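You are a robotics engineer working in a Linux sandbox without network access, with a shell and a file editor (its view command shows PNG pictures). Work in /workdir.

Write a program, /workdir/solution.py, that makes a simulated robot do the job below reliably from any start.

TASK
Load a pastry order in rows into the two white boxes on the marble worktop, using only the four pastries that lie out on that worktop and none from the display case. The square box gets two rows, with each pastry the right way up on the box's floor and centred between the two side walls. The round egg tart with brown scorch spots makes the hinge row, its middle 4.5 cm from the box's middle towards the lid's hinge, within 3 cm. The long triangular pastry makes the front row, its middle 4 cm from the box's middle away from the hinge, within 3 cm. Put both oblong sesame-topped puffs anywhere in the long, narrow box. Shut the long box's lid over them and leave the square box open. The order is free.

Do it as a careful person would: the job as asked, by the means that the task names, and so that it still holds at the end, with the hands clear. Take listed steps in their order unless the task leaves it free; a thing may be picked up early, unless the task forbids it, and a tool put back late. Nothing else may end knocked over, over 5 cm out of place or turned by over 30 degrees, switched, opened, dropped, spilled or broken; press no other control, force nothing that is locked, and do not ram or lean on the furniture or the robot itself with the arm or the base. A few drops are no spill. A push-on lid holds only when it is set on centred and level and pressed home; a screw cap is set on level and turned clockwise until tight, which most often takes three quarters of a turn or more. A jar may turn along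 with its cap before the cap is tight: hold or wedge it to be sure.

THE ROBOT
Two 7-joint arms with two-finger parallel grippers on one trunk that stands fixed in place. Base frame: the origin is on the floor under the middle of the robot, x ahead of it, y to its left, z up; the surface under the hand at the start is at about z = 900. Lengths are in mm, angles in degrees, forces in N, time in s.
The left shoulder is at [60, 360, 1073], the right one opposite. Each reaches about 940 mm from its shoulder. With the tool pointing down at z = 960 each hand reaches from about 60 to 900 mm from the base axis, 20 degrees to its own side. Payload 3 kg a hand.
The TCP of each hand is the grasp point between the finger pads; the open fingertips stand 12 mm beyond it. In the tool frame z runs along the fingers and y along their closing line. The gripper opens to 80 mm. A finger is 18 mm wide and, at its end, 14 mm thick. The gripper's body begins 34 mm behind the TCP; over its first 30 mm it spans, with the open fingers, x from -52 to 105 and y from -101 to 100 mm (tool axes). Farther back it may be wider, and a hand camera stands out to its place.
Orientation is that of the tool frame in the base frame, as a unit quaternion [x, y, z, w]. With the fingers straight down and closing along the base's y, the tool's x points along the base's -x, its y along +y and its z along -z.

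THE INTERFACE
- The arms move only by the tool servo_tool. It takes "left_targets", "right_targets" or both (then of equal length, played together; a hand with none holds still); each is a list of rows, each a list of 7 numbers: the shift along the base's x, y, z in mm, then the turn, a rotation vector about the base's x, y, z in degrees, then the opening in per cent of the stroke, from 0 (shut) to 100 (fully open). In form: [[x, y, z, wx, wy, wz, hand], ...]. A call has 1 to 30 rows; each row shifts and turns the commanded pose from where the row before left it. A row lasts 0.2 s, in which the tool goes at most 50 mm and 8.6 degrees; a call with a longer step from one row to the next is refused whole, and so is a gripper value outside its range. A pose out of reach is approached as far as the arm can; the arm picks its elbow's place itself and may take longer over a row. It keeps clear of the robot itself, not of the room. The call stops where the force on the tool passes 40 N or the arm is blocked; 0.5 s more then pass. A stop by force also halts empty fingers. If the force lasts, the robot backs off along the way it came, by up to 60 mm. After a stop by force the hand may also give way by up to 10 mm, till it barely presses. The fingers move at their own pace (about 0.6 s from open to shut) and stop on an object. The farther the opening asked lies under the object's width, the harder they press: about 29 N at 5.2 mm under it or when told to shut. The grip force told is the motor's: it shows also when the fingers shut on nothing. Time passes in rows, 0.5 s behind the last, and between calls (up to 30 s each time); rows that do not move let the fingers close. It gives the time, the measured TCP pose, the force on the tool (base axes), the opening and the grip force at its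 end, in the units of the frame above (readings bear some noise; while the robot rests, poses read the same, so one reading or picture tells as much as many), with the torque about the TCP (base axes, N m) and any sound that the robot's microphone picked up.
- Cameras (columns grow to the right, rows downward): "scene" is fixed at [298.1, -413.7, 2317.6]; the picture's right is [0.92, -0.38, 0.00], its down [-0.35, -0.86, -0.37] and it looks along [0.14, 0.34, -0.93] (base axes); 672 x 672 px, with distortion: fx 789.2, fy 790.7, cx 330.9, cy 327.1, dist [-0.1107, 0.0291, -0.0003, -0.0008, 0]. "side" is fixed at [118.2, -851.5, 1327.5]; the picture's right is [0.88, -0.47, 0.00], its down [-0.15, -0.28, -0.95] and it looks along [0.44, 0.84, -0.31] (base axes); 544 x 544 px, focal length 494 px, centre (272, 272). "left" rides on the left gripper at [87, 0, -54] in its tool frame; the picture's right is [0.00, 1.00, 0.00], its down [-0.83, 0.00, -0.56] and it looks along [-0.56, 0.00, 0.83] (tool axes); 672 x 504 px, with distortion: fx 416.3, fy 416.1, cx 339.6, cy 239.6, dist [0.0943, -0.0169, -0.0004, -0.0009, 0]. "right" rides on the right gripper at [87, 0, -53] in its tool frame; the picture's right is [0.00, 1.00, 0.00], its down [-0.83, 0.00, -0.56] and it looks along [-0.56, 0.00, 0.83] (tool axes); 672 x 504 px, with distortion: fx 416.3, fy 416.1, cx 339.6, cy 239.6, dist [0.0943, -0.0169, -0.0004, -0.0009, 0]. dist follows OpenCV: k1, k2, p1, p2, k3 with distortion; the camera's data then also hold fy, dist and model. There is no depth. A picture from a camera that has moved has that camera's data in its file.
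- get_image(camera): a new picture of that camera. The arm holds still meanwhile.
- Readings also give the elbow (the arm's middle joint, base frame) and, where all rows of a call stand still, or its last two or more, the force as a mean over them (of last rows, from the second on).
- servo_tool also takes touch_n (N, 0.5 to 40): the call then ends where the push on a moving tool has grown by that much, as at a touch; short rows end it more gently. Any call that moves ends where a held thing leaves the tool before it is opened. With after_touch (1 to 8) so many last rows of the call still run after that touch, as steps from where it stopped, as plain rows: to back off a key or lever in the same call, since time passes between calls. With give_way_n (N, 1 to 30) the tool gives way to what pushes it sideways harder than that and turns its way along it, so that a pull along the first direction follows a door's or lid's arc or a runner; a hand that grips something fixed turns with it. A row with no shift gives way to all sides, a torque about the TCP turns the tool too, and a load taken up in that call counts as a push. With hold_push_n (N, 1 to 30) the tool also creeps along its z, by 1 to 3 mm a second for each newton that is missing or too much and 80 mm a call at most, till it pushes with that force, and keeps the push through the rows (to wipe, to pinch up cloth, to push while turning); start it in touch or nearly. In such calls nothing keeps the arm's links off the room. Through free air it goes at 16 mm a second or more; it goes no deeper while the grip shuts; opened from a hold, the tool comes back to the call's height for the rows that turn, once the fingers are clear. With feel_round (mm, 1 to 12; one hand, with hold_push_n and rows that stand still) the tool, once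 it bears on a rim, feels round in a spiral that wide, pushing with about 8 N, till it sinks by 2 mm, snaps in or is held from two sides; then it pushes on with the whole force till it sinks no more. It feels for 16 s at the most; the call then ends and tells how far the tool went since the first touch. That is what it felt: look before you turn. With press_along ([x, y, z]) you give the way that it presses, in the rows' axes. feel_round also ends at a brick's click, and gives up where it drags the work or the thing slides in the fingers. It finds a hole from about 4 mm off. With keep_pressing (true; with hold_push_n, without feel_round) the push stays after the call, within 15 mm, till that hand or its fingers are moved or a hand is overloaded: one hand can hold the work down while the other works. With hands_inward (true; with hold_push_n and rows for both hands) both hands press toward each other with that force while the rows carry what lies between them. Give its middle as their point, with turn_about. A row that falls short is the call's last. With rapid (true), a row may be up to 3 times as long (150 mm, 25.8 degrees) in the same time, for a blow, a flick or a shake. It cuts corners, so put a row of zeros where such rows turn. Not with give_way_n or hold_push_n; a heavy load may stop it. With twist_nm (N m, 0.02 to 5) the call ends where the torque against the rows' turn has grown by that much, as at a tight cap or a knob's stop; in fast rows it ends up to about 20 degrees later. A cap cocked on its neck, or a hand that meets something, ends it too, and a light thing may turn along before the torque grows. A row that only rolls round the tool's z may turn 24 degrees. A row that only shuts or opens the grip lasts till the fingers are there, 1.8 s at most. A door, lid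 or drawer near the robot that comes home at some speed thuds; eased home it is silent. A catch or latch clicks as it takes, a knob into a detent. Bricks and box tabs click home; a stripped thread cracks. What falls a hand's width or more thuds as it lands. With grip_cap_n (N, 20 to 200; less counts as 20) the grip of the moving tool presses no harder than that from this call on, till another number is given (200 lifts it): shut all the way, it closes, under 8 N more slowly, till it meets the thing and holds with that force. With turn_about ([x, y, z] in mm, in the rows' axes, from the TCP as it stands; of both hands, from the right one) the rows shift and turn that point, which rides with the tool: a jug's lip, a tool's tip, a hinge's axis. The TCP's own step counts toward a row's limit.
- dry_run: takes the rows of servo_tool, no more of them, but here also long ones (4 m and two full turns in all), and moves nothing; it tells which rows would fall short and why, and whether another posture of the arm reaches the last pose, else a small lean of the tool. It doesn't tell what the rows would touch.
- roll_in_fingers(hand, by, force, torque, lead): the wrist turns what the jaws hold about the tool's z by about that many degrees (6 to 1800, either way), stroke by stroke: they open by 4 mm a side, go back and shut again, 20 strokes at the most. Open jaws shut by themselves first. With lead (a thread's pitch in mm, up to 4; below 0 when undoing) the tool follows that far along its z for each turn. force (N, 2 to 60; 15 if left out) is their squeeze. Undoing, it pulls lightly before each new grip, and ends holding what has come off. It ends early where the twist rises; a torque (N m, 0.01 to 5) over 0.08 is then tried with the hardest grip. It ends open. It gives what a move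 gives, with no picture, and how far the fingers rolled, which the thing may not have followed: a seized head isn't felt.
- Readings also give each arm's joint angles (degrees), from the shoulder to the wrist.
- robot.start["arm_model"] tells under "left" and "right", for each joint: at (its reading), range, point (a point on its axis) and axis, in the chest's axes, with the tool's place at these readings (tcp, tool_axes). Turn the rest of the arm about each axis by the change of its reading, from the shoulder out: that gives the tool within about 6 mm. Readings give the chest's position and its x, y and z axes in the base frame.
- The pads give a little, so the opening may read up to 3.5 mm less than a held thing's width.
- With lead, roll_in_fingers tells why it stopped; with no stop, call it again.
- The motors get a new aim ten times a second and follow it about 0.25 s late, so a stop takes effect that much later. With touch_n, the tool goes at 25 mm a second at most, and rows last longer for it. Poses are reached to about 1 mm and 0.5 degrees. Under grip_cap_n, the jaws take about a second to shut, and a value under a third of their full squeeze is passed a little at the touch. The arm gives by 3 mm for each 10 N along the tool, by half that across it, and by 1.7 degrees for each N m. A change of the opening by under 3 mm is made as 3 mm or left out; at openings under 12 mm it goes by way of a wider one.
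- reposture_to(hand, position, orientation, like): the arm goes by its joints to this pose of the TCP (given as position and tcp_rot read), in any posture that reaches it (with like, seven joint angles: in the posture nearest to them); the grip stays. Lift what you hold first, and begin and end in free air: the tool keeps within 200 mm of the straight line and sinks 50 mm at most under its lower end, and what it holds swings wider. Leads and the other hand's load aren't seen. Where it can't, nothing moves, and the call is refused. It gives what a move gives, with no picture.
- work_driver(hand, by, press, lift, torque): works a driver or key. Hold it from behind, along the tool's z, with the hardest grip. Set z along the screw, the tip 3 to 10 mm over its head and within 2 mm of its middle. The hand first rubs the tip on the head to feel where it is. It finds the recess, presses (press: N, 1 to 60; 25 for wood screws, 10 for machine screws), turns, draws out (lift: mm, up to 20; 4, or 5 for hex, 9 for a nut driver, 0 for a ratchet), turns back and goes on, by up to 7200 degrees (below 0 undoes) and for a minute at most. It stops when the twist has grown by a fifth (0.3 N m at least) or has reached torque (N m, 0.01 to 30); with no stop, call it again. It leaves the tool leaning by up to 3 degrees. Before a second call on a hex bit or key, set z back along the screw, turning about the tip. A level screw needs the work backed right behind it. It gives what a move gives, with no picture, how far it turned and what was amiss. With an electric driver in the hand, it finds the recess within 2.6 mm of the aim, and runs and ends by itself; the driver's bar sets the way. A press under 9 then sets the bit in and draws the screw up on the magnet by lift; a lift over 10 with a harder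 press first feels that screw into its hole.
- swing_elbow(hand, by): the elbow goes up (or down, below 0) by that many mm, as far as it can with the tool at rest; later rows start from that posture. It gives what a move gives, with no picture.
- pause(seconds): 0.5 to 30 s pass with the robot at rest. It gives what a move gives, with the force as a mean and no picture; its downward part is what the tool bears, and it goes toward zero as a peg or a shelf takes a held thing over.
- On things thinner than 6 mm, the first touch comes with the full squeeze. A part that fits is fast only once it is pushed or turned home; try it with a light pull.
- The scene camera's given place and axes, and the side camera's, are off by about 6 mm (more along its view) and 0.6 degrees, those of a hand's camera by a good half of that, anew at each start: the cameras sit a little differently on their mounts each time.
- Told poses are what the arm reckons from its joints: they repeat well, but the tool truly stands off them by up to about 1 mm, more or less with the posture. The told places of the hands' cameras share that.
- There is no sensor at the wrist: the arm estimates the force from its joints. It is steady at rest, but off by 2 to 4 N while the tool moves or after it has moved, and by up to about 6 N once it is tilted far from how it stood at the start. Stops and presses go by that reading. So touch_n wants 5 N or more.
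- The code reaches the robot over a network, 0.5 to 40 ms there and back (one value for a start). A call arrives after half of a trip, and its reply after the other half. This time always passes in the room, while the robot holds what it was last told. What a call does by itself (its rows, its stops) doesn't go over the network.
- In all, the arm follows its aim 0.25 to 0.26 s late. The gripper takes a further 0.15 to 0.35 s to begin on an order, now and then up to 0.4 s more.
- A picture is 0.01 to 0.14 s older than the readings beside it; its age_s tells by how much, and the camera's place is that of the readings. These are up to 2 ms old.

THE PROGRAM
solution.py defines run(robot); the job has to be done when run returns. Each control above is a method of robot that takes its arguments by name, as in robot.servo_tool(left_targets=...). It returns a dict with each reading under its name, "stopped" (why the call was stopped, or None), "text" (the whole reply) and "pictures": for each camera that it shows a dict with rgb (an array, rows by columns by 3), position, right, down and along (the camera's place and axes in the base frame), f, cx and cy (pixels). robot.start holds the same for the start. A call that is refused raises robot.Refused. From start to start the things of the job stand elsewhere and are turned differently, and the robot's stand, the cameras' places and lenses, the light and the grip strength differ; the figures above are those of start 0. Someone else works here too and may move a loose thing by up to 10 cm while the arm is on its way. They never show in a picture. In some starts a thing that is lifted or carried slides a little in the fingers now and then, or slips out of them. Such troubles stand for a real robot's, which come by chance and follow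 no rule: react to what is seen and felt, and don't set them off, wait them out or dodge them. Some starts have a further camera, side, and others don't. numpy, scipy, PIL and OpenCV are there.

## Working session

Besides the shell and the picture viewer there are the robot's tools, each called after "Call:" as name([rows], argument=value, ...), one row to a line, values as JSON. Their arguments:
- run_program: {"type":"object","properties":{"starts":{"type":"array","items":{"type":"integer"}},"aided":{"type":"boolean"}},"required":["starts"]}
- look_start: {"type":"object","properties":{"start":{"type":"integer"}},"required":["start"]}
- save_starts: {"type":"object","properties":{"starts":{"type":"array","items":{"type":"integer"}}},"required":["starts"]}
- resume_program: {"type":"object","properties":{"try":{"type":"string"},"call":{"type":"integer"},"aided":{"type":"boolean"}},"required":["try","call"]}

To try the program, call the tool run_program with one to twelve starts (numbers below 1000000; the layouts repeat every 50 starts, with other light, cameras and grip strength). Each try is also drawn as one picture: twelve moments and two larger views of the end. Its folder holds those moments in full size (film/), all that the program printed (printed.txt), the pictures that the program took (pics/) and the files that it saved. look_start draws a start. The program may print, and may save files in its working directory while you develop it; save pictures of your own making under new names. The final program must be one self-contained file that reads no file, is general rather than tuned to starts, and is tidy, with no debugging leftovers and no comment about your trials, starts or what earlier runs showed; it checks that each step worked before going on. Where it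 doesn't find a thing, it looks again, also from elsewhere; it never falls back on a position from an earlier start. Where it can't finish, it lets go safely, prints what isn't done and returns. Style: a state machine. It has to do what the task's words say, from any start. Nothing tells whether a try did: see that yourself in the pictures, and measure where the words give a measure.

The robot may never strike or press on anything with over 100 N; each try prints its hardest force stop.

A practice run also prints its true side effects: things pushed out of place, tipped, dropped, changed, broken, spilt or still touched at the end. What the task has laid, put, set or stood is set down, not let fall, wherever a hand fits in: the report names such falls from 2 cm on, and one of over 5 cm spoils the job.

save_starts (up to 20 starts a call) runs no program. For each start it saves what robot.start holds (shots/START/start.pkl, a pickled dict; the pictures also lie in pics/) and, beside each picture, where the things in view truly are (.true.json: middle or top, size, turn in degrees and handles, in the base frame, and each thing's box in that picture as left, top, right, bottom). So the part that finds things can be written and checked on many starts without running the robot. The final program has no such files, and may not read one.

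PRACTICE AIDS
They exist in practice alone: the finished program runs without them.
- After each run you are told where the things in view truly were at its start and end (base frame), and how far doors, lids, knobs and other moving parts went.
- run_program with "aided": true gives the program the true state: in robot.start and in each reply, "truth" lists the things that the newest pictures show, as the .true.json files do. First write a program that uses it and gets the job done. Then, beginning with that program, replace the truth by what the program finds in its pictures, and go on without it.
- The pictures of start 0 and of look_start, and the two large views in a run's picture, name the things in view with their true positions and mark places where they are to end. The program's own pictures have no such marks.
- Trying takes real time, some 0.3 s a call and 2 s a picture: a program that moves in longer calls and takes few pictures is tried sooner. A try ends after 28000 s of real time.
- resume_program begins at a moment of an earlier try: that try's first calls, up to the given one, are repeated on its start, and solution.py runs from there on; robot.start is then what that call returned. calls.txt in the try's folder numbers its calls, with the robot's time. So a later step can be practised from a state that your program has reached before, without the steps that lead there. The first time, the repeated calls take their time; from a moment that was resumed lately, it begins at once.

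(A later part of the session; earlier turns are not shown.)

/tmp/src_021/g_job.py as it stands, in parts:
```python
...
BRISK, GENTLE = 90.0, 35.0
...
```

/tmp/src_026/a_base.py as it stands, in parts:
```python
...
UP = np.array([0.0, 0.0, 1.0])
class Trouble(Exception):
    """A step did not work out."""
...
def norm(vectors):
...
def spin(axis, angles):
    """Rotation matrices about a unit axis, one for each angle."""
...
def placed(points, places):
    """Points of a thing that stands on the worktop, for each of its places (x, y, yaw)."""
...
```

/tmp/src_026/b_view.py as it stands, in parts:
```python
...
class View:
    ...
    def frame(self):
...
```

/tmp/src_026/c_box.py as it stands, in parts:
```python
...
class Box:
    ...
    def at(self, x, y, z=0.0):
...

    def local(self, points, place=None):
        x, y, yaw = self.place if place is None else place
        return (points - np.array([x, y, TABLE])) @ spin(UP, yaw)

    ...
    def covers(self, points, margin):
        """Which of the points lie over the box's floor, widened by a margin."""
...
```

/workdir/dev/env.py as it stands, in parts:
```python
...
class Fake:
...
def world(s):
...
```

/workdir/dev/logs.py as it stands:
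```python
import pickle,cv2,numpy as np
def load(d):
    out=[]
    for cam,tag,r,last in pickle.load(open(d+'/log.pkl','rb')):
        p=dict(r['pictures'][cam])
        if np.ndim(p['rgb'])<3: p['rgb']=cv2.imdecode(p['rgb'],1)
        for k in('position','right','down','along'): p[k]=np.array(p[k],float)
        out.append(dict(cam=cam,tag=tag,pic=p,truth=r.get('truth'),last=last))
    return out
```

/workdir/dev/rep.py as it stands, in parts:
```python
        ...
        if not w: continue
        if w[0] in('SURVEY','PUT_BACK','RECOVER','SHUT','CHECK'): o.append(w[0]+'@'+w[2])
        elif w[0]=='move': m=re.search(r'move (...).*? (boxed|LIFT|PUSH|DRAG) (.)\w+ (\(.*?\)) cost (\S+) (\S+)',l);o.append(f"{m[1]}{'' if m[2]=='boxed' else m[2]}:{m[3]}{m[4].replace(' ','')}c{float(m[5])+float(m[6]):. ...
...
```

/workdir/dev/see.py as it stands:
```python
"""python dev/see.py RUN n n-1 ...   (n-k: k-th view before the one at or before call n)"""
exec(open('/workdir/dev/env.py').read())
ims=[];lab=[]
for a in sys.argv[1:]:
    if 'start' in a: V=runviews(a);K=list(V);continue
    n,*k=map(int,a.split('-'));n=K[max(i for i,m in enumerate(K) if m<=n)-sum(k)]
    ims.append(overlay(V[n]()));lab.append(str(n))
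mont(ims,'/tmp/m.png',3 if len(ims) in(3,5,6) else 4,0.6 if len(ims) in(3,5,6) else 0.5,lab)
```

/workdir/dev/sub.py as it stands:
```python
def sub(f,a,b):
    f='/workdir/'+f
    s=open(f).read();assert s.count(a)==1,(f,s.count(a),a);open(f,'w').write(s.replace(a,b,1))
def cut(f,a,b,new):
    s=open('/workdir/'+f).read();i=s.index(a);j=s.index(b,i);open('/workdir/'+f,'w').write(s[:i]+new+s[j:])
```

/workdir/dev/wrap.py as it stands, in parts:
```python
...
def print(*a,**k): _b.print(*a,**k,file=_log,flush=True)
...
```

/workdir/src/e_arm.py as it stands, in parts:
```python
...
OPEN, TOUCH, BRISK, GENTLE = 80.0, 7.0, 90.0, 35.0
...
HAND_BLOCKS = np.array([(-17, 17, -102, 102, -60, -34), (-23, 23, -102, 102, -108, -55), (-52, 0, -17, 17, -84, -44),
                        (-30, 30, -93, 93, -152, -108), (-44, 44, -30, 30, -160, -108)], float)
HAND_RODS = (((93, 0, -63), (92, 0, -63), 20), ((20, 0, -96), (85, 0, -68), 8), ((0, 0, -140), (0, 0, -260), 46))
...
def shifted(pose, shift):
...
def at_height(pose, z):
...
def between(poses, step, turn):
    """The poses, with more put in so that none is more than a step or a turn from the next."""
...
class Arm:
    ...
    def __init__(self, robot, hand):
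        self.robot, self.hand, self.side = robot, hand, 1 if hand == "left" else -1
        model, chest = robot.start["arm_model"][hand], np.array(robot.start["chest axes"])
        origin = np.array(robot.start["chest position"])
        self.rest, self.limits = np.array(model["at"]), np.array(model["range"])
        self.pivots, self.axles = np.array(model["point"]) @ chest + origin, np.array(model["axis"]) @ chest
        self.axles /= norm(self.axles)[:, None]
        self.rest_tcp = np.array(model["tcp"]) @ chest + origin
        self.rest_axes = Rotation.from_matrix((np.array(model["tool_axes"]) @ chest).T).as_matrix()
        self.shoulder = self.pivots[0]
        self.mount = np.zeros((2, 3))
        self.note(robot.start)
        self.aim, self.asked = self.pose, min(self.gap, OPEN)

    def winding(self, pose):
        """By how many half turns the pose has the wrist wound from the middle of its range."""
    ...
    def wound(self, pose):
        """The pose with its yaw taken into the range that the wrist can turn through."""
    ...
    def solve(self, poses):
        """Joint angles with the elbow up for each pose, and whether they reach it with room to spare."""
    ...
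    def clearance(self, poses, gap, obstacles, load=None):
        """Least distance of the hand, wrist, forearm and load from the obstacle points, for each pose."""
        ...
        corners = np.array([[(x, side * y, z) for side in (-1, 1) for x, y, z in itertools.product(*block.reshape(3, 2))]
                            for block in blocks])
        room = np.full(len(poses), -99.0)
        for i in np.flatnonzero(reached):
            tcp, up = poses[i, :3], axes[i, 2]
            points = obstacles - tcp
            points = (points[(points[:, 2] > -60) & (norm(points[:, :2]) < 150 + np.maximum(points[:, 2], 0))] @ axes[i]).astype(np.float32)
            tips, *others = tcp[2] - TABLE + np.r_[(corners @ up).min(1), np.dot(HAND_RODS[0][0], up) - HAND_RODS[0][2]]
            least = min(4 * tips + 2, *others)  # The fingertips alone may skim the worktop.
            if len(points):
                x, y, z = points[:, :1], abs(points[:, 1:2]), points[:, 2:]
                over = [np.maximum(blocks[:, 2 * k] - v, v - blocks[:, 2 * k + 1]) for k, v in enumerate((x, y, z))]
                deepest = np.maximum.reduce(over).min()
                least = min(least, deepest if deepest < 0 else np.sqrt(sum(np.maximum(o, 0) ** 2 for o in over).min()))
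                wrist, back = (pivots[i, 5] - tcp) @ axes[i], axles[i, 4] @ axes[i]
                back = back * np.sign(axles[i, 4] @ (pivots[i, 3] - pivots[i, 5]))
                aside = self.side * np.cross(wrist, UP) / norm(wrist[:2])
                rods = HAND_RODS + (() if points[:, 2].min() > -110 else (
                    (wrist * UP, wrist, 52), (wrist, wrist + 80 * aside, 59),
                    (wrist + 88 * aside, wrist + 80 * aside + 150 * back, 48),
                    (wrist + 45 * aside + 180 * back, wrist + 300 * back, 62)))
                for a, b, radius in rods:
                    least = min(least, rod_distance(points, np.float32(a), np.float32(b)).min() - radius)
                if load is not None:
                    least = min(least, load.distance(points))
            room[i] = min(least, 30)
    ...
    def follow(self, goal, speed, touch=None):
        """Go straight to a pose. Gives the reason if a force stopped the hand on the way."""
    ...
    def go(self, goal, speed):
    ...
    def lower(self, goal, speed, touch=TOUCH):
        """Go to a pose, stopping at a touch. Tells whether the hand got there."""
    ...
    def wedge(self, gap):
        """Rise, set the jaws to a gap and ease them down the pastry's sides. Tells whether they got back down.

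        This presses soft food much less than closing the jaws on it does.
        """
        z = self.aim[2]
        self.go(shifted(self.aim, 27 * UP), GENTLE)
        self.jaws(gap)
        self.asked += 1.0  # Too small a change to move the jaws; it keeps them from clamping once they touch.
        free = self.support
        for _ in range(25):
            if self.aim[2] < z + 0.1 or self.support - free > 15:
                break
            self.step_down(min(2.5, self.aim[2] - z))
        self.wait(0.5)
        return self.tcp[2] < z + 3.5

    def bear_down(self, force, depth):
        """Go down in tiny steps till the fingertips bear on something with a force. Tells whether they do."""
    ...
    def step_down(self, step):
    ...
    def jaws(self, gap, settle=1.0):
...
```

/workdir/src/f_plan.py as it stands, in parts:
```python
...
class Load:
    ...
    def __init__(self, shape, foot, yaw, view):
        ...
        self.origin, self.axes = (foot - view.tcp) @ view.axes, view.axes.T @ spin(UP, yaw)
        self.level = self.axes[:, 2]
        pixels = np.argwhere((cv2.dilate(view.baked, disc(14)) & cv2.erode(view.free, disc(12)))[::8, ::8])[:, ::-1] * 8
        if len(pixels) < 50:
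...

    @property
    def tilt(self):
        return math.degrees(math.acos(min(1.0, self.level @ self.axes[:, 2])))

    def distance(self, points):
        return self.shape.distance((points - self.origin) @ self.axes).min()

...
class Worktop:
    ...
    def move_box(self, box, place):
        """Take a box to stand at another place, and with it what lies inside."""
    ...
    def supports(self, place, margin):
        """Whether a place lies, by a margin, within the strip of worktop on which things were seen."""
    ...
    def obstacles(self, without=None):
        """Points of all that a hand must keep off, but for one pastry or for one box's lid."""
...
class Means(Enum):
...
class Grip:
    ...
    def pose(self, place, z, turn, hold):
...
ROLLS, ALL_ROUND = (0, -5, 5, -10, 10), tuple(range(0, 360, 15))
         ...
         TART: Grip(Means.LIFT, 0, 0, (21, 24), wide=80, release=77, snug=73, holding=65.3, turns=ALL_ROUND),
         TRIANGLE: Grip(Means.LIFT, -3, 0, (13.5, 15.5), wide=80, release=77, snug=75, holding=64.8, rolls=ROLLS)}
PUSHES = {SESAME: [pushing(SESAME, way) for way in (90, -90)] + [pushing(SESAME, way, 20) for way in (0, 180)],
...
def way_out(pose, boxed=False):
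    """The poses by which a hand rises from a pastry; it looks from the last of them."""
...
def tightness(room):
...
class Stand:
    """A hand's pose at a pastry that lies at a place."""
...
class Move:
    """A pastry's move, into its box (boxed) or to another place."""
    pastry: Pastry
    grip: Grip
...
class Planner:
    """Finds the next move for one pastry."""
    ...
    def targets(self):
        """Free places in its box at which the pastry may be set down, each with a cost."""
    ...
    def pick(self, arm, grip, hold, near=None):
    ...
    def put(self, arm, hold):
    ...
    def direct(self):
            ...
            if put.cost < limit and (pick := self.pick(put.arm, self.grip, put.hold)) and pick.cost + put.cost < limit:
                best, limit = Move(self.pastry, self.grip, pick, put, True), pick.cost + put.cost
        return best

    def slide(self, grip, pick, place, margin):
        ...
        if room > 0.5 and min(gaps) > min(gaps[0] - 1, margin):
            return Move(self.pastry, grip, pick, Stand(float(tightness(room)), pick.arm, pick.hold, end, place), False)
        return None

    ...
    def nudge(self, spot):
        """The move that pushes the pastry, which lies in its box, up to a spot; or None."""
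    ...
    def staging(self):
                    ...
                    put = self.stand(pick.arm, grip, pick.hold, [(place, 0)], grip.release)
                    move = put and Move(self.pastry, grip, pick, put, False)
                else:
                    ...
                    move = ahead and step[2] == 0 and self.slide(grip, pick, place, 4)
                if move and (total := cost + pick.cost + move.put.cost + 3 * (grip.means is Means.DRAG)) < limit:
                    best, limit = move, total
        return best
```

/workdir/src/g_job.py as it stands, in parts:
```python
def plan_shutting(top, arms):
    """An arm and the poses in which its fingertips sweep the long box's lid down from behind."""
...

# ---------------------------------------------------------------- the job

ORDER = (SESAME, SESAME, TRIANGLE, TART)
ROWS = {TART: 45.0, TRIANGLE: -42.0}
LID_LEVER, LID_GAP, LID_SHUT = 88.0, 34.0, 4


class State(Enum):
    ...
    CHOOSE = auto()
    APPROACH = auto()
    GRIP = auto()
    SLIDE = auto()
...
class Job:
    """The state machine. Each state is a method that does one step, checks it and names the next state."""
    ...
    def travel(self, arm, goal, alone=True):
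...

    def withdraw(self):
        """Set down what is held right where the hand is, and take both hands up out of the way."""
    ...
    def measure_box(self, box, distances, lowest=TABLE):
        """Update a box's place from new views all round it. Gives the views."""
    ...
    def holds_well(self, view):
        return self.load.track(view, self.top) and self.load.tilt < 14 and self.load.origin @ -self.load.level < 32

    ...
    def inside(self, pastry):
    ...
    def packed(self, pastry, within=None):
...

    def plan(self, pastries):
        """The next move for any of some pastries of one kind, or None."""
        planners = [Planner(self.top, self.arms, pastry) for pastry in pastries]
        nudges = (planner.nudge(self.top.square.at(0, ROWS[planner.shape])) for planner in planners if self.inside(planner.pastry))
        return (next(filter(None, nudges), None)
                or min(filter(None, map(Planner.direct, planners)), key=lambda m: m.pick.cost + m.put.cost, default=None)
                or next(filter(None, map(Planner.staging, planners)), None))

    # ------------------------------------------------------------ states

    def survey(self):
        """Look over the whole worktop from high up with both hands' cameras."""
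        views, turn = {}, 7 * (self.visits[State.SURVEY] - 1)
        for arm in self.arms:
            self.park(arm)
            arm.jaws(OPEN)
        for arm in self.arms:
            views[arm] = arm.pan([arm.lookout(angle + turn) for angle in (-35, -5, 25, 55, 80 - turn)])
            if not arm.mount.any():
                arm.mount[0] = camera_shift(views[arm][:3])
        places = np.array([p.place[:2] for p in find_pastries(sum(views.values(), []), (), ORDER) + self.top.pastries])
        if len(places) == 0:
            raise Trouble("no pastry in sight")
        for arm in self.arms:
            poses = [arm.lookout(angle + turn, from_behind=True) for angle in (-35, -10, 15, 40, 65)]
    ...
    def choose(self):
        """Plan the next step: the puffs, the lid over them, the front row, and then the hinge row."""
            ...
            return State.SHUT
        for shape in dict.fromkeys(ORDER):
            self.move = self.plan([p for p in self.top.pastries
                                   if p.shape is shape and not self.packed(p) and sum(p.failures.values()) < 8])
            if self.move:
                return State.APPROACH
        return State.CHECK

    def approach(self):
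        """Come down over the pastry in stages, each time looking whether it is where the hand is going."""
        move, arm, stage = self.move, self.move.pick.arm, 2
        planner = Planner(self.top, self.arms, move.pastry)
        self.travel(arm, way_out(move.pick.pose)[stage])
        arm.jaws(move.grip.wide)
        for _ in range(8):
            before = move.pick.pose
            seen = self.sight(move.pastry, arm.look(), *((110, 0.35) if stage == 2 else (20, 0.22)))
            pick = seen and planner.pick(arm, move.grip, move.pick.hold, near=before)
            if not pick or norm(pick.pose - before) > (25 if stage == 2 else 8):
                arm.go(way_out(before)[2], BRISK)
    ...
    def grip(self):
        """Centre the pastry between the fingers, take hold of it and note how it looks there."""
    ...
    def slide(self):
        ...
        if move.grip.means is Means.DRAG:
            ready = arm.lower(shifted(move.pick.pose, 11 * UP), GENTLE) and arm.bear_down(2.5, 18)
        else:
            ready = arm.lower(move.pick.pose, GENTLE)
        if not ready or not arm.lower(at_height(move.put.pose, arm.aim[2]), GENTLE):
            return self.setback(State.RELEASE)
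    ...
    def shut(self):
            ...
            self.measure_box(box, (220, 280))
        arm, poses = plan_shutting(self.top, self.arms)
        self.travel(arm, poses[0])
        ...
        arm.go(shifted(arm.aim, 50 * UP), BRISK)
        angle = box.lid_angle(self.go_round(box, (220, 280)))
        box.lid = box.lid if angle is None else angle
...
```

View /tmp/m.png

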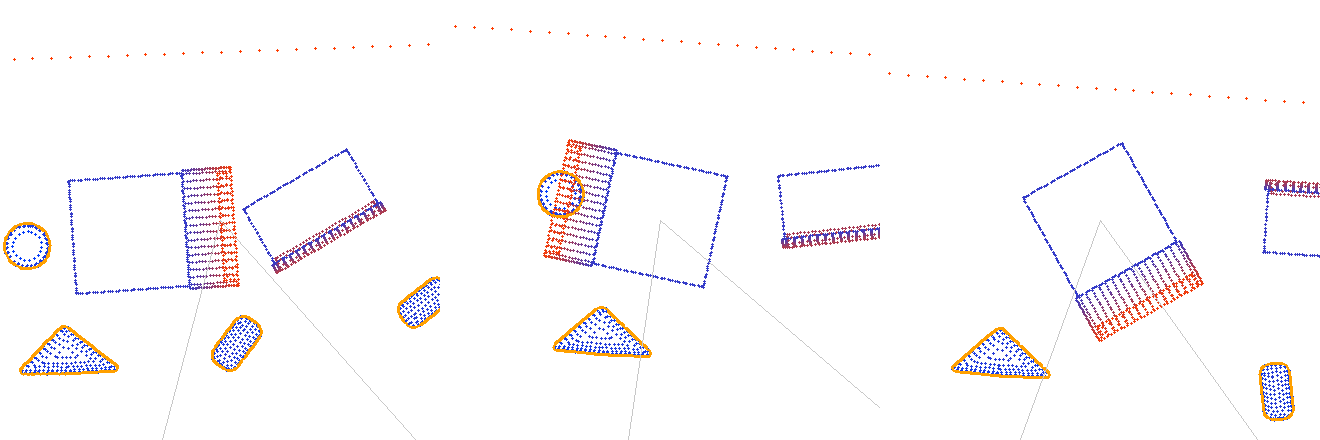

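```bash
cd /workdir && export OMP_NUM_THREADS=1 OPENBLAS_NUM_THREADS=1 && python - <<'P'
import sys;sys.path.insert(0,'dev')
from sub import *
f='src/e_arm.py'
sub(f,"(-30, 30, -93, 93, -152, -108), (-44, 44, -30, 30, -160, -108)], float)","(-44, 44, -30, 30, -160, -108)], float)")
sub(f,"""        self.mount = np.zeros((2, 3))
""","""        self.rods = HAND_RODS + (((0, 0, -130), (0, 64 * self.side, -130), 32),)
        self.mount = np.zeros((2, 3))
""")
sub(f,"rods = HAND_RODS + (() if","rods = self.rods + (() if")
exec(open('dev/env.py').read())
w,arms=world(2);P=Planner(w,arms,w.pastries[0]);print(arms[0].limits.tolist())
for place,c in P.targets[::3]:
  for arm in arms:
        poses=np.array([arm.wound(P.grip.pose(place,924,0,(p,0))) for p in(0,-5,-9,-13,-18,-25)])
        print(place,arm.hand,arm.clearance(poses,52,P.obstacles).round(),'no sq',arm.clearance(poses,52,w.obstacles(w.square)).round(),'j4',arm.solve(poses)[0][:,3].round())
P
```

```text
[[-164.0, 164.0], [-99.0, 99.0], [-164.0, 164.0], [6.0, 174.0], [-164.0, 164.0], [-33.0, 179.0], [-209.0, 119.0]]
[725.5   18.96 210.  ] left [ -1.   5.   3.   1.   0. -99.] no sq [ -1.   5.   3.   1.   0. -99.] j4 [73. 68. 64. 60. 53. 37.]
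[725.5   18.96 210.  ] right [ -1.   5. -99. -99. -99. -99.] no sq [ -1.   5. -99. -99. -99. -99.] j4 [65. 54. 40. 29. 38. 38.]
[688.5   83.04 210.  ] left [ -8. -10. -12. -15. -19. -27.] no sq [-1.  5.  3.  1.  0. -2.] j4 [94. 90. 87. 84. 80. 73.]
[688.5   83.04 210.  ] right [ -1.   3. -99. -99. -99. -99.] no sq [ -1.   5. -99. -99. -99. -99.] j4 [63. 52. 35. 14. 38. 38.]
```

```bash
cd /workdir && export OMP_NUM_THREADS=1 OPENBLAS_NUM_THREADS=1 && python - <<'P'
exec(open('dev/env.py').read())
w,arms=world(2);P=Planner(w,arms,w.pastries[0]);arm=arms[1]
for place,c in P.targets[::3]:
  for p in (0,-5,-7,-9):
    for r in (0,-10,10):
        pose=arm.wound(P.grip.pose(place,926,0,(p,r)));W=between(way_out(pose,True),14,10)
        print(place,p,r,arm.clearance(W,52,P.obstacles).round(),'j4',arm.solve(W)[0][[0,-1],3].round())
P
```

```text
[725.5   18.96 210.  ] 0 0 [-0. -0.  2.  5. -3. -8. -8.  3.] j4 [65. 58.]
[725.5   18.96 210.  ] 0 -10 [-1. -0. -0.  5. -3. -8. -8. -0.] j4 [64. 58.]
[725.5   18.96 210.  ] 0 10 [-2. -0. -0.  5. -3. -8. -8.  0.] j4 [64. 57.]
[725.5   18.96 210.  ] -5 0 [ 6.  6.  8.  8. -1. -3. -4.  7.] j4 [54. 43.]
[725.5   18.96 210.  ] -5 -10 [ 4.  6.  8.  6. -1. -3. -4.  4.] j4 [54. 43.]
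[725.5   18.96 210.  ] -5 10 [-3.  2.  4.  6. -1. -3. -4.  4.] j4 [53. 42.]
[725.5   18.96 210.  ] -7 0 [  6.   6.  10.   7.   1. -99. -99. -99.] j4 [48. 27.]
[725.5   18.96 210.  ] -7 -10 [  7.   8.   9.   5.   1. -99. -99. -99.] j4 [48. 27.]
[725.5   18.96 210.  ] -7 10 [ -3.   2.   4.   5.   1. -99. -99. -99.] j4 [48. 27.]
[725.5   18.96 210.  ] -9 0 [-99. -99. -99. -99. -99. -99. -99. -99.] j4 [40. 31.]
[725.5   18.96 210.  ] -9 -10 [-99. -99. -99. -99. -99. -99. -99. -99.] j4 [40. 30.]
[725.5   18.96 210.  ] -9 10 [-99. -99. -99. -99. -99. -99. -99. -99.] j4 [39. 30.]
[688.5   83.04 210.  ] 0 0 [-0. -0.  2.  5. -3. -8. -8. -4.] j4 [63. 56.]
[688.5   83.04 210.  ] 0 -10 [ -2.  -0.  -0.  -1.  -6. -12. -18. -16.] j4 [61. 53.]
[688.5   83.04 210.  ] 0 10 [-1. -0. -0.  5. -3. -8. -8. -0.] j4 [64. 58.]
[688.5   83.04 210.  ] -5 0 [  4.   6.   8.   7.  -1.  -4.  -4. -99.] j4 [52. 39.]
[688.5   83.04 210.  ] -5 -10 [-18. -15. -10.  -4. -10. -15. -99. -99.] j4 [49. 30.]
[688.5   83.04 210.  ] -5 10 [ 4.  6.  8.  6. -1. -3. -4.  1.] j4 [54. 43.]
[688.5   83.04 210.  ] -7 0 [  2.   6.  10.   5. -99. -99. -99. -99.] j4 [45. 22.]
[688.5   83.04 210.  ] -7 -10 [-24. -99. -99. -99. -99. -99. -99. -99.] j4 [41. 23.]
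[688.5   83.04 210.  ] -7 10 [  7.   8.   9.   5.   1.  -0. -99. -99.] j4 [48. 27.]
[688.5   83.04 210.  ] -9 0 [-99. -99. -99. -99. -99. -99. -99. -99.] j4 [34. 38.]
[688.5   83.04 210.  ] -9 -10 [-99. -99. -99. -99. -99. -99. -99. -99.] j4 [27.  8.]
[688.5   83.04 210.  ] -9 10 [  9. -99. -99. -99. -99. -99. -99. -99.] j4 [40. 14.]
```

```bash
cd /workdir && export OMP_NUM_THREADS=1 OPENBLAS_NUM_THREADS=1 && python - <<'P'
import sys;sys.path.insert(0,'dev')
from sub import *
f='src/f_plan.py'
sub(f,"(13.5, 15.5), wide=80","(13.5, 15.5, 17.5), wide=80")
sub(f,'''    """A pastry's move, into its box (boxed) or to another place."""
    pastry: Pastry''','''    """A pastry's move, into its box (boxed) or to another place; the cost includes the moves that must follow."""
    cost: float
    pastry: Pastry''')
sub(f,"""                best, limit = Move(self.pastry, self.grip, pick, put, True), pick.cost + put.cost
""","""                limit = pick.cost + put.cost
                best = Move(limit, self.pastry, self.grip, pick, put, True)
""")
sub(f,"""            return Move(self.pastry, grip, pick, Stand(float(tightness(room)), pick.arm, pick.hold, end, place), False)
""","""            put = Stand(tightness(room) + 3 * (grip.means is Means.DRAG), pick.arm, pick.hold, end, place)
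            return Move(pick.cost + put.cost, self.pastry, grip, pick, put, False)
""")
sub(f,"move = put and Move(self.pastry, grip, pick, put, False)","move = put and Move(pick.cost + put.cost, self.pastry, grip, pick, put, False)")
sub(f,"""                if move and (total := cost + pick.cost + move.put.cost + 3 * (grip.means is Means.DRAG)) < limit:
                    best, limit = move, total
""","""                if move and cost + move.cost < limit:
                    move.cost += cost
                    best, limit = move, move.cost
""")
f='src/g_job.py'
cut(f,"def plan_shutting","# ---------------------------------------------------------------- the job",'''def plan_stroke(arms, box, tips, slack, alongs, obstacles):
    """An arm and the poses in which its fingertips, side by side along the hinge, pass points in a box's frame."""
    options = []
    for arm, along, turn, lean in itertools.product(arms, alongs, (90, -90), (0, -15, 15, 30)):
        first = arm.wound(np.r_[box.at(along, 0), box.place[2] + turn, lean * turn / 90, 0])
        poses = np.array([np.r_[tip, first[3:]] for tip in placed(np.add(tips, [along, 0, 0]), box.place)])
        cost = tightness((arm.clearance(poses, STROKE_GAP, obstacles) + slack).min()) + abs(along) / 20 + abs(lean) / 10
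        options.append((cost + arm.winding(first) ** 2 + norm(first[:3] - arm.shoulder) / 500, arm, poses))
    cost, arm, poses = min(options, key=lambda option: option[0])
    if cost == np.inf:
        raise Trouble(f"no room for a hand at the {box.name}")
    return arm, poses


def plan_shutting(top, arms):
    """The stroke that sweeps the long box's lid down from behind."""
    box = top.long
    sweep = [(box.lid, 16, 45), (box.lid, 16, 0)] + [(angle, 1.5, 0) for angle in np.linspace(box.lid, 0, 11)]
    tips = [box.hinge + np.array([0, -LID_LEVER, off]) @ spin((1, 0, 0), angle) + [0, 8, 10 + rise] for angle, off, rise in sweep]
    return plan_stroke(arms, box, tips, [-4] * (len(tips) - 2) + [8, 8], (0, -25, 25, -55, 55), top.obstacles(box))


def plan_drawing(top, arms):
    """The stroke that draws the square box forward by the inside of its front wall."""
    tips = [(0, y - top.square.half_depth, z) for y, z in ((20, 110), (20, 50), (11 - DRAW, 50), (20 - DRAW, 50))]
    return plan_stroke(arms, top.square, tips, [0, 0, 12, 12], (0,), top.obstacles())


''')
sub(f,'''LID_LEVER, LID_GAP, LID_SHUT = 88.0, 34.0, 4
''','''LID_LEVER, LID_SHUT, DRAW, STROKE_GAP = 88.0, 4, 33.0, 34.0
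EASY, AWKWARD = 16, 24
''')
sub(f,'''    APPROACH = auto()
''','''    MAKE_ROOM = auto()
    APPROACH = auto()
''')
cut(f,"    def plan(self, pastries):","    # ------------------------------------------------------------ states",'''    def plan(self, pastries):
        """The next move for any of some pastries of one kind, or None."""
        planners, moves = [Planner(self.top, self.arms, pastry) for pastry in pastries], []
        for planner in planners:
            if self.inside(planner.pastry) and (nudge := planner.nudge(self.top.square.at(0, ROWS[planner.shape]))):
                return nudge
        for way in (Planner.direct, Planner.staging):
            if all(move.cost > EASY for move in moves):
                moves += filter(None, map(way, planners))
        return min(moves, key=lambda move: move.cost, default=None)

    def room_would_help(self, pastries):
        """Whether the square box can be drawn forward, and that makes an awkward or impossible move easier."""
        box, place, cost = self.top.square, self.top.square.place, self.move.cost if self.move else np.inf
        if not pastries or cost < AWKWARD or self.visits[State.MAKE_ROOM]:
            return False
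        around = self.top.obstacles(box)
        around = around[~box.covers(around, 1)]
        self.top.move_box(box, box.forward(DRAW))
        move = not box.covers(around, 8).any() and self.top.supports(box.place, 60) and self.plan(pastries)
        self.top.move_box(box, place)
        return bool(move) and move.cost < cost - 6

''')
cut(f,"        for shape in dict.fromkeys(ORDER):\n            self.move","    def approach",'''        for shape in dict.fromkeys(ORDER):
            pastries = [p for p in self.top.pastries if p.shape is shape and not self.packed(p) and sum(p.failures.values()) < 8]
            self.move = self.plan(pastries)
            if self.room_would_help(pastries):
                return State.MAKE_ROOM
            if self.move:
                return State.APPROACH
        return State.CHECK

    def make_room(self):
        """Draw the square box forward a little, so that its lid overhangs less of what is behind it."""
        box, (arm, poses) = self.top.square, plan_drawing(self.top, self.arms)
        if self.stroke(arm, poses, TOUCH + 3):
            self.top.move_box(box, box.forward(DRAW))
        self.measure_box(box, (260, 320))
        return State.CHOOSE

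''')
cut(f,"        arm, poses = plan_shutting(self.top, self.arms)","        angle = box.lid_angle","""        self.stroke(*plan_shutting(self.top, self.arms), TOUCH + 3 * self.visits[State.SHUT])
""")
sub(f,"""        box, (arm, poses) = self.top.square, plan_drawing(self.top, self.arms)
        if self.stroke(arm, poses, TOUCH + 3):""","""        box = self.top.square
        if self.stroke(*plan_drawing(self.top, self.arms), TOUCH + 3):""")
sub(f,'''    def withdraw(self):''','''    def stroke(self, arm, poses, touch):
        """Pass the fingertips through poses, easing into the last, and rise. Tells whether nothing stopped them."""
        self.travel(arm, poses[0])
        arm.jaws(STROKE_GAP)
        stopped = any(arm.follow(pose, speed, touch) for pose, speed in zip(poses[1:], [GENTLE] * (len(poses) - 2) + [8]))
        arm.go(shifted(arm.aim, 50 * UP), BRISK)
        return not stopped

    def withdraw(self):''')
sub(f,"not arm.lower(at_height(move.put.pose, arm.aim[2]), GENTLE):","not arm.lower(at_height(move.put.pose, arm.aim[2]), GENTLE, touch):")
sub(f,"ready = arm.lower(shifted(move.pick.pose, 11 * UP), GENTLE) and arm.bear_down(2.5, 18)","touch, ready = 2 * TOUCH, arm.lower(shifted(move.pick.pose, 11 * UP), GENTLE) and arm.bear_down(2.5, 18)")
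sub(f,"ready = arm.lower(move.pick.pose, GENTLE)\n","touch, ready = TOUCH, arm.lower(move.pick.pose, GENTLE)\n")
sub('src/c_box.py','''    def local(self''','''    def forward(self, distance):
        """The place that lies so far from the box's own towards its front."""
        return np.r_[self.at(0, -distance)[:2], self.place[2]]

    def local(self''')
P
cat > dev/plans.py <<'E'
exec(open('dev/env.py').read())
def desc(w,t):
    ob=w.obstacles(t.pastry);r=[t.pick.arm.clearance(q.pose[None],g,ob)[0] for q,g in((t.pick,t.grip.wide),(t.put,t.grip.release))]
    k='' if t.boxed else ' '+t.grip.means.name
    if k: k+=str(round(norm((t.put.place-t.pastry.place)[:2])))
    return f"{t.pastry.shape.name[:3]}{k} {t.pick.arm.hand[0]}{t.pick.hold[0]}{'/%d'%t.pick.hold[1] if t.pick.hold[1] else ''} c{t.cost:.0f}"+(f"({r[0]:.0f},{r[1]:.0f})" if t.cost>14 else '')
for s in map(int,sys.argv[1:]):
    w,arms=world(s);o=[];t0=time.time();job=Job(Fake(s));job.top=w
    for _ in range(14):
        st=job.choose();job.visits[st]+=1
        if st is State.SHUT: plan_shutting(w,job.arms);w.long.lid=0
        elif st is State.MAKE_ROOM: o.append('ROOM');plan_drawing(w,job.arms);w.move_box(w.square,w.square.forward(DRAW))
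        elif st is State.APPROACH:
            m=job.move
            if m.cost>10 or not m.boxed and not job.inside(m.pastry): o.append(desc(w,m))
            m.pastry.place=m.put.place
        else: break
    print(s,' | '.join(o),[p.shape.name for p in w.pastries if not job.packed(p)] or '',round(time.time()-t0),flush=True)
E
dev/mk ''; (python dev/plans.py 4 8 9 10 15 18 25 2 > /tmp/p1.txt & python dev/plans.py 32 36 34 35 37 39 21 29 1 > /tmp/p2.txt; wait; cat /tmp/p1.txt /tmp/p2.txt)
```

```text
undefined {'trouble'} unused set() long []
built
4 ses LIFT70 r0 c11 | tri DRAG280 r-33 c22(20,26)  41
8 ses r-18/5 c12 | tri DRAG100 l-13 c14(22,30)  28
9 ses r-13/5 c15(8,5) | tri DRAG100 l0 c12  32
10 tri DRAG100 l-25 c16(9,16) | egg l-25 c10  40
15 ses l-25 c14(8,5) | ROOM | egg LIFT130 l42 c14  67
18 ses l-18/-5 c11 | ses l-13 c12 | egg l-25 c11  12
25 ses PUSH45 l-25 c14(13,20)  48
2 ROOM  37
32 ses r-18/5 c12 | egg DRAG170 l-33 c16(10,22)  36
36 ses LIFT70 r0 c16(26,18) | ses l-18/-5 c12 | tri DRAG70 l0 c15(21,30) | tri PUSH21 l-13 c13  62
34 tri l0/5 c18(9,2) | tri PUSH21 l25 c12  50
35 ses r-18/5 c15(16,6) | tri l0/5 c18(9,2) | tri PUSH21 l25 c12  43
37 tri l-13 c12 | tri PUSH21 l-13 c16(4,4)  17
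39 ses r-13/-5 c16(17,2)  21
21 ses r-13 c14(3,6)  21
29 tri DRAG100 l0 c12  34
1 tri DRAG70 l-13 c13  44
```

Call:
run_program(starts=[15], aided=true)

```text
start 15: the program ran to its end; ended at 867 s after 656 calls; force stops 0; side effects: none; picture: runs/028_start15/film.png
truly, at the start (base frame, mm): portuguese egg tart middle [649.0, 440.0, 915.0], turned 10.0 degrees; four-tart box top [608.0, 282.0, 901.0], turned -12.0 degrees; curry puff middle [432.0, 372.0, 918.0], turned -94.0 degrees; sesame pork puff middle [543.0, -154.0, 919.0], turned 155.0 degrees; long puff box top [638.0, -6.0, 901.0], turned 96.0 degrees; sesame pork puff middle [412.0, -177.0, 919.0], turned 138.0 degrees; long puff box lid middle [581.0, -13.0, 1008.0], turned to 98.0 degrees (shut 0.0, open 115.0); long puff box middle [638.0, -6.0, 926.0], turned 96.0 degrees; four-tart box lid middle [636.0, 410.0, 1038.0], turned to 115.0 degrees (shut 0.0, open 115.0); tongs middle [544.0, -307.0, 915.0], turned -4.0 degrees; four-tart box middle [608.0, 282.0, 925.0], turned -12.0 degrees
truly, at the end (base frame, mm): portuguese egg tart middle [610.0, 295.0, 919.0], turned 89.0 degrees; four-tart box top [601.0, 250.0, 901.0], turned -12.0 degrees; curry puff middle [592.0, 210.0, 922.0], turned 169.0 degrees; sesame pork puff middle [633.0, 31.0, 923.0], turned -175.0 degrees; sesame pork puff middle [641.0, -42.0, 923.0], turned 3.0 degrees; long puff box lid middle [643.0, -6.0, 952.0], turned to -0.0 degrees (shut 0.0, open 115.0)
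truly, parts that move: long puff box lid turns from 0 (shut) to 115 (open) degrees: 98 at the start, -0 to 98 on the way, -0 at the end; four-tart box lid turns from 0 (shut) to 115 (open) degrees: 115 at the start, 115 to 115 on the way, 115 at the end
```

```bash
cd /workdir && sed -i "s/'RECOVER','SHUT'/'RECOVER','MAKE_ROOM','SHUT'/" dev/rep.py && python dev/rep.py 028
```

```text
028_start15 SURVEY@0 ses:l(-13,0)c8 ses:l(-25,0)c14 ses:r(-13,5)c14 SHUT@255 thud lid0[-0.0] tri:l(0,5)c10 !track#349 PUT_BACK@349 tri:l(0,-5)c10 !track#397 PUT_BACK@397 tri:l(0,5)c13 triPUSH:l(0,0)c1 MAKE_ROOM@495 eggLIFT:l(42,0)c11 egg:l(-5,0)c2 CHECK@640 t866 cpu148
```

```bash
cd /workdir && dev/lg 028_start15 305 460 | grep -vE "^ >|^APPR|^LOC|^REL|^CHOO" | cut -c1-125; python dev/see.py 028_start15 349-1 349 397-1 397
```

```text
 ~311 r [350, -650, 1360, -45, 13, 0] n 6 top 1360 off 0.7 0.2 12s gap 79.6 sq 0.0
 ~316 l [427, 375, 987, 86, 0, 5] n 4 top 1267 off 0.7 0.1 7s gap 51.8 sq 0.1
 sight #319 tri True 0.78 [431. 371.6 265.8] err [-1. -0.4 -0.2] z 918 tilt 0
 sight #321 tri True 0.85 [431.2 371.6 265.6] err [-0.8 -0.4 -0.4] z 918 tilt 0
GRIP call 322 t=451
 sink #340 True 920.1 65.5 3.1
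 pinch 2.74 gap 65.5
CARRY call 345 t=473
 track #347 True 0.64 z 921 tilt 0 err [ 1.3 -2.6 -3.8] z 918 tilt 0
 track #349 False 0.21 z 975 tilt 0 err [-1.6 -2.7 -3.8] z 918 tilt 0
PUT_BACK call 349 t=477
 pinch 0.10 gap 64.8
 ~357 l [414, 358, 1031, 90, 5, 0] n 1 top 1031 off 0.5 0.2 2s gap 76.7 sq 0.1
 sight #360 tri True 0.84 [432.3 372.5 265.2] err [ 0.3 -0.5 -0.8] z 918 tilt 0
 move triangular pastry boxed left (0, -5) cost 2.5 7.3 [432.3 372.5 265.2] -> [604.2 263.4 527.7] cpu 1
 ~364 l [429, 376, 987, -95, 0, -5] n 3 top 1016 off 0.2 0.1 9s gap 79.6 sq 0.1
 sight #365 tri True 0.87 [432.3 372.7 265.4] err [ 0.3 -0.3 -0.6] z 918 tilt 0
 sight #367 tri True 0.87 [432.3 372.6 265.6] err [ 0.3 -0.4 -0.4] z 918 tilt 0
GRIP call 368 t=501
 STOP stopped in row 1 (left hand): the held thing left the tool; the commanded pose is now the
 sink #388 True 919.7 65.9 3.5
 pinch 3.06 gap 65.9
CARRY call 393 t=524
 track #395 True 0.84 z 929 tilt 2 err [0. 0.2 0.8] z 929 tilt 2
 track #397 False 0.26 z 984 tilt 2 err [-4.2 -1.6 -0.2] z 918 tilt 0
PUT_BACK call 397 t=528
 pinch 0.10 gap 64.8
 ~405 l [416, 389, 1031, -90, 5, 0] n 1 top 1031 off 0.7 0.3 2s gap 76.7 sq 0.1
 sight #408 tri True 0.88 [435.1 373.6 267.7] err [ 0.1 -0.4 -0.3] z 918 tilt 0
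 move triangular pastry boxed left (0, 5) cost 3.7 8.9 [435.1 373.6 267.7] -> [604.2 263.4 347.7] cpu 1
 ~412 l [432, 377, 987, 88, 0, 5] n 3 top 1016 off 0.5 0.3 9s gap 79.6 sq 0.1
 sight #413 tri True 0.78 [435. 373.5 267.3] err [ 0. -0.5 -0.7] z 918 tilt 0
 sight #415 tri True 0.84 [434.9 373.5 267.3] err [-0.1 -0.5 -0.7] z 918 tilt 0
GRIP call 416 t=551
 sink #434 True 919.8 65.9 3.0
 pinch 2.98 gap 65.9
CARRY call 439 t=572
 track #441 True 0.94 z 932 tilt 1 err [ 0.2 -0.5 -2.1] z 931 tilt 1
 track #443 True 0.82 z 986 tilt 1 err [ 0.4 0.1 -1.7] z 986 tilt 1
 ~445 l [471, 351, 991, 87, 0, 5] n 1 top 991 off 0.3 0.2 3s gap 65.9 sq 3.7
 track #446 True 0.83 z 989 tilt 1 err [-0.1 -0.2 -1.4] z 988 tilt 1
 ~448 l [516, 320, 995, 87, 0, 5] n 1 top 995 off 0.6 0.3 3s gap 65.9 sq 3.4
 track #449 True 0.82 z 993 tilt 1 err [ 0.4 -0.3 -1.5] z 992 tilt 1
 ~451 l [601, 264, 1002, 87, 0, 5] n 1 top 1002 off 1.3 0.2 4s gap 65.9 sq 4.2
 track #452 True 0.82 z 1001 tilt 1 err [ 0.4 -0.9 -1.4] z 1000 tilt 1
 STOP stopped (left hand): the held thing left the tool; the commanded pose is now the measured
 ~455 l [601, 264, 1002, 37, 0, 5] n 1 top 1002 off 0.6 0.3 6s gap 65.9 sq 4.1
 track #456 True 0.85 z 1000 tilt 1 err [-0.1 0. -1.9] z 1000 tilt 1
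 STOP stopped (left hand): the held thing left the tool; the commanded pose is now the measured
 ~459 l [601, 264, 1002, -12, 0, 5] n 1 top 1002 off 0.3 0.2 5s gap 65.9 sq 3.2
SET_DOWN call 459 t=597
 track #460 True 0.81 z 1000 tilt 1 err [-0.6 0. -1.8] z 1000 tilt 1
 in_place #460 True 0.42 [-1. -0.8 0.4] err [-0.3 1.1 0. ] z 901 tilt 0
```

View /tmp/m.png

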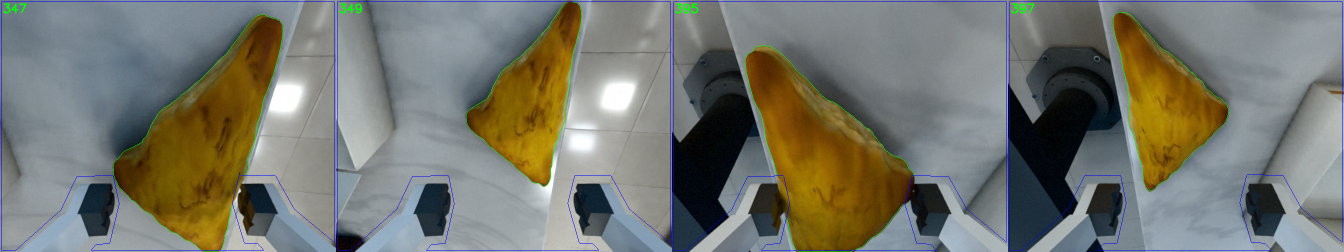

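```bash
cd /workdir && export OMP_NUM_THREADS=1 OPENBLAS_NUM_THREADS=1 && python - <<'P'
import sys;sys.path.insert(0,'dev')
from sub import *
f='src/e_arm.py'
sub(f,"""            if self.aim[2] < z + 0.1 or self.support - free > 15:
                break
            self.step_down(min(2.5, self.aim[2] - z))
""","""            if self.tcp[2] < z + 0.8 or self.aim[2] < z - 3 or self.support - free > 15:
                break
            self.step_down(min(2.5, self.tcp[2] - z))
""")
sub(f,"4 * tips + 2,","4 * tips + 10,")
f='src/f_plan.py'
sub(f,"holding=64.8, rolls=ROLLS)","holding=64.8, rolls=ROLLS[:3])")
sub(f,"(13.5, 15.5, 17.5), wide=80","(14, 16), wide=80")
sub(f,"        self.level = self.axes[:, 2]\n","        self.seat, self.level = self.origin, self.axes[:, 2]\n")
sub(f,"""    @property
    def tilt(self):
        return math.degrees(math.acos(min(1.0, self.level @ self.axes[:, 2])))
""","""    @property
    def steady(self):
        \"\"\"Whether the pastry has neither tilted nor sunk much since it was gripped.\"\"\"
        return self.level @ self.axes[:, 2] > math.cos(math.radians(14)) and (self.seat - self.origin) @ self.level < 9
""")
sub('src/g_job.py',"self.load.tilt < 14 and self.load.origin @ -self.load.level < 32","self.load.steady")
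P
dev/mk ''
```

```text
undefined {'trouble'} unused set() long []
built
```

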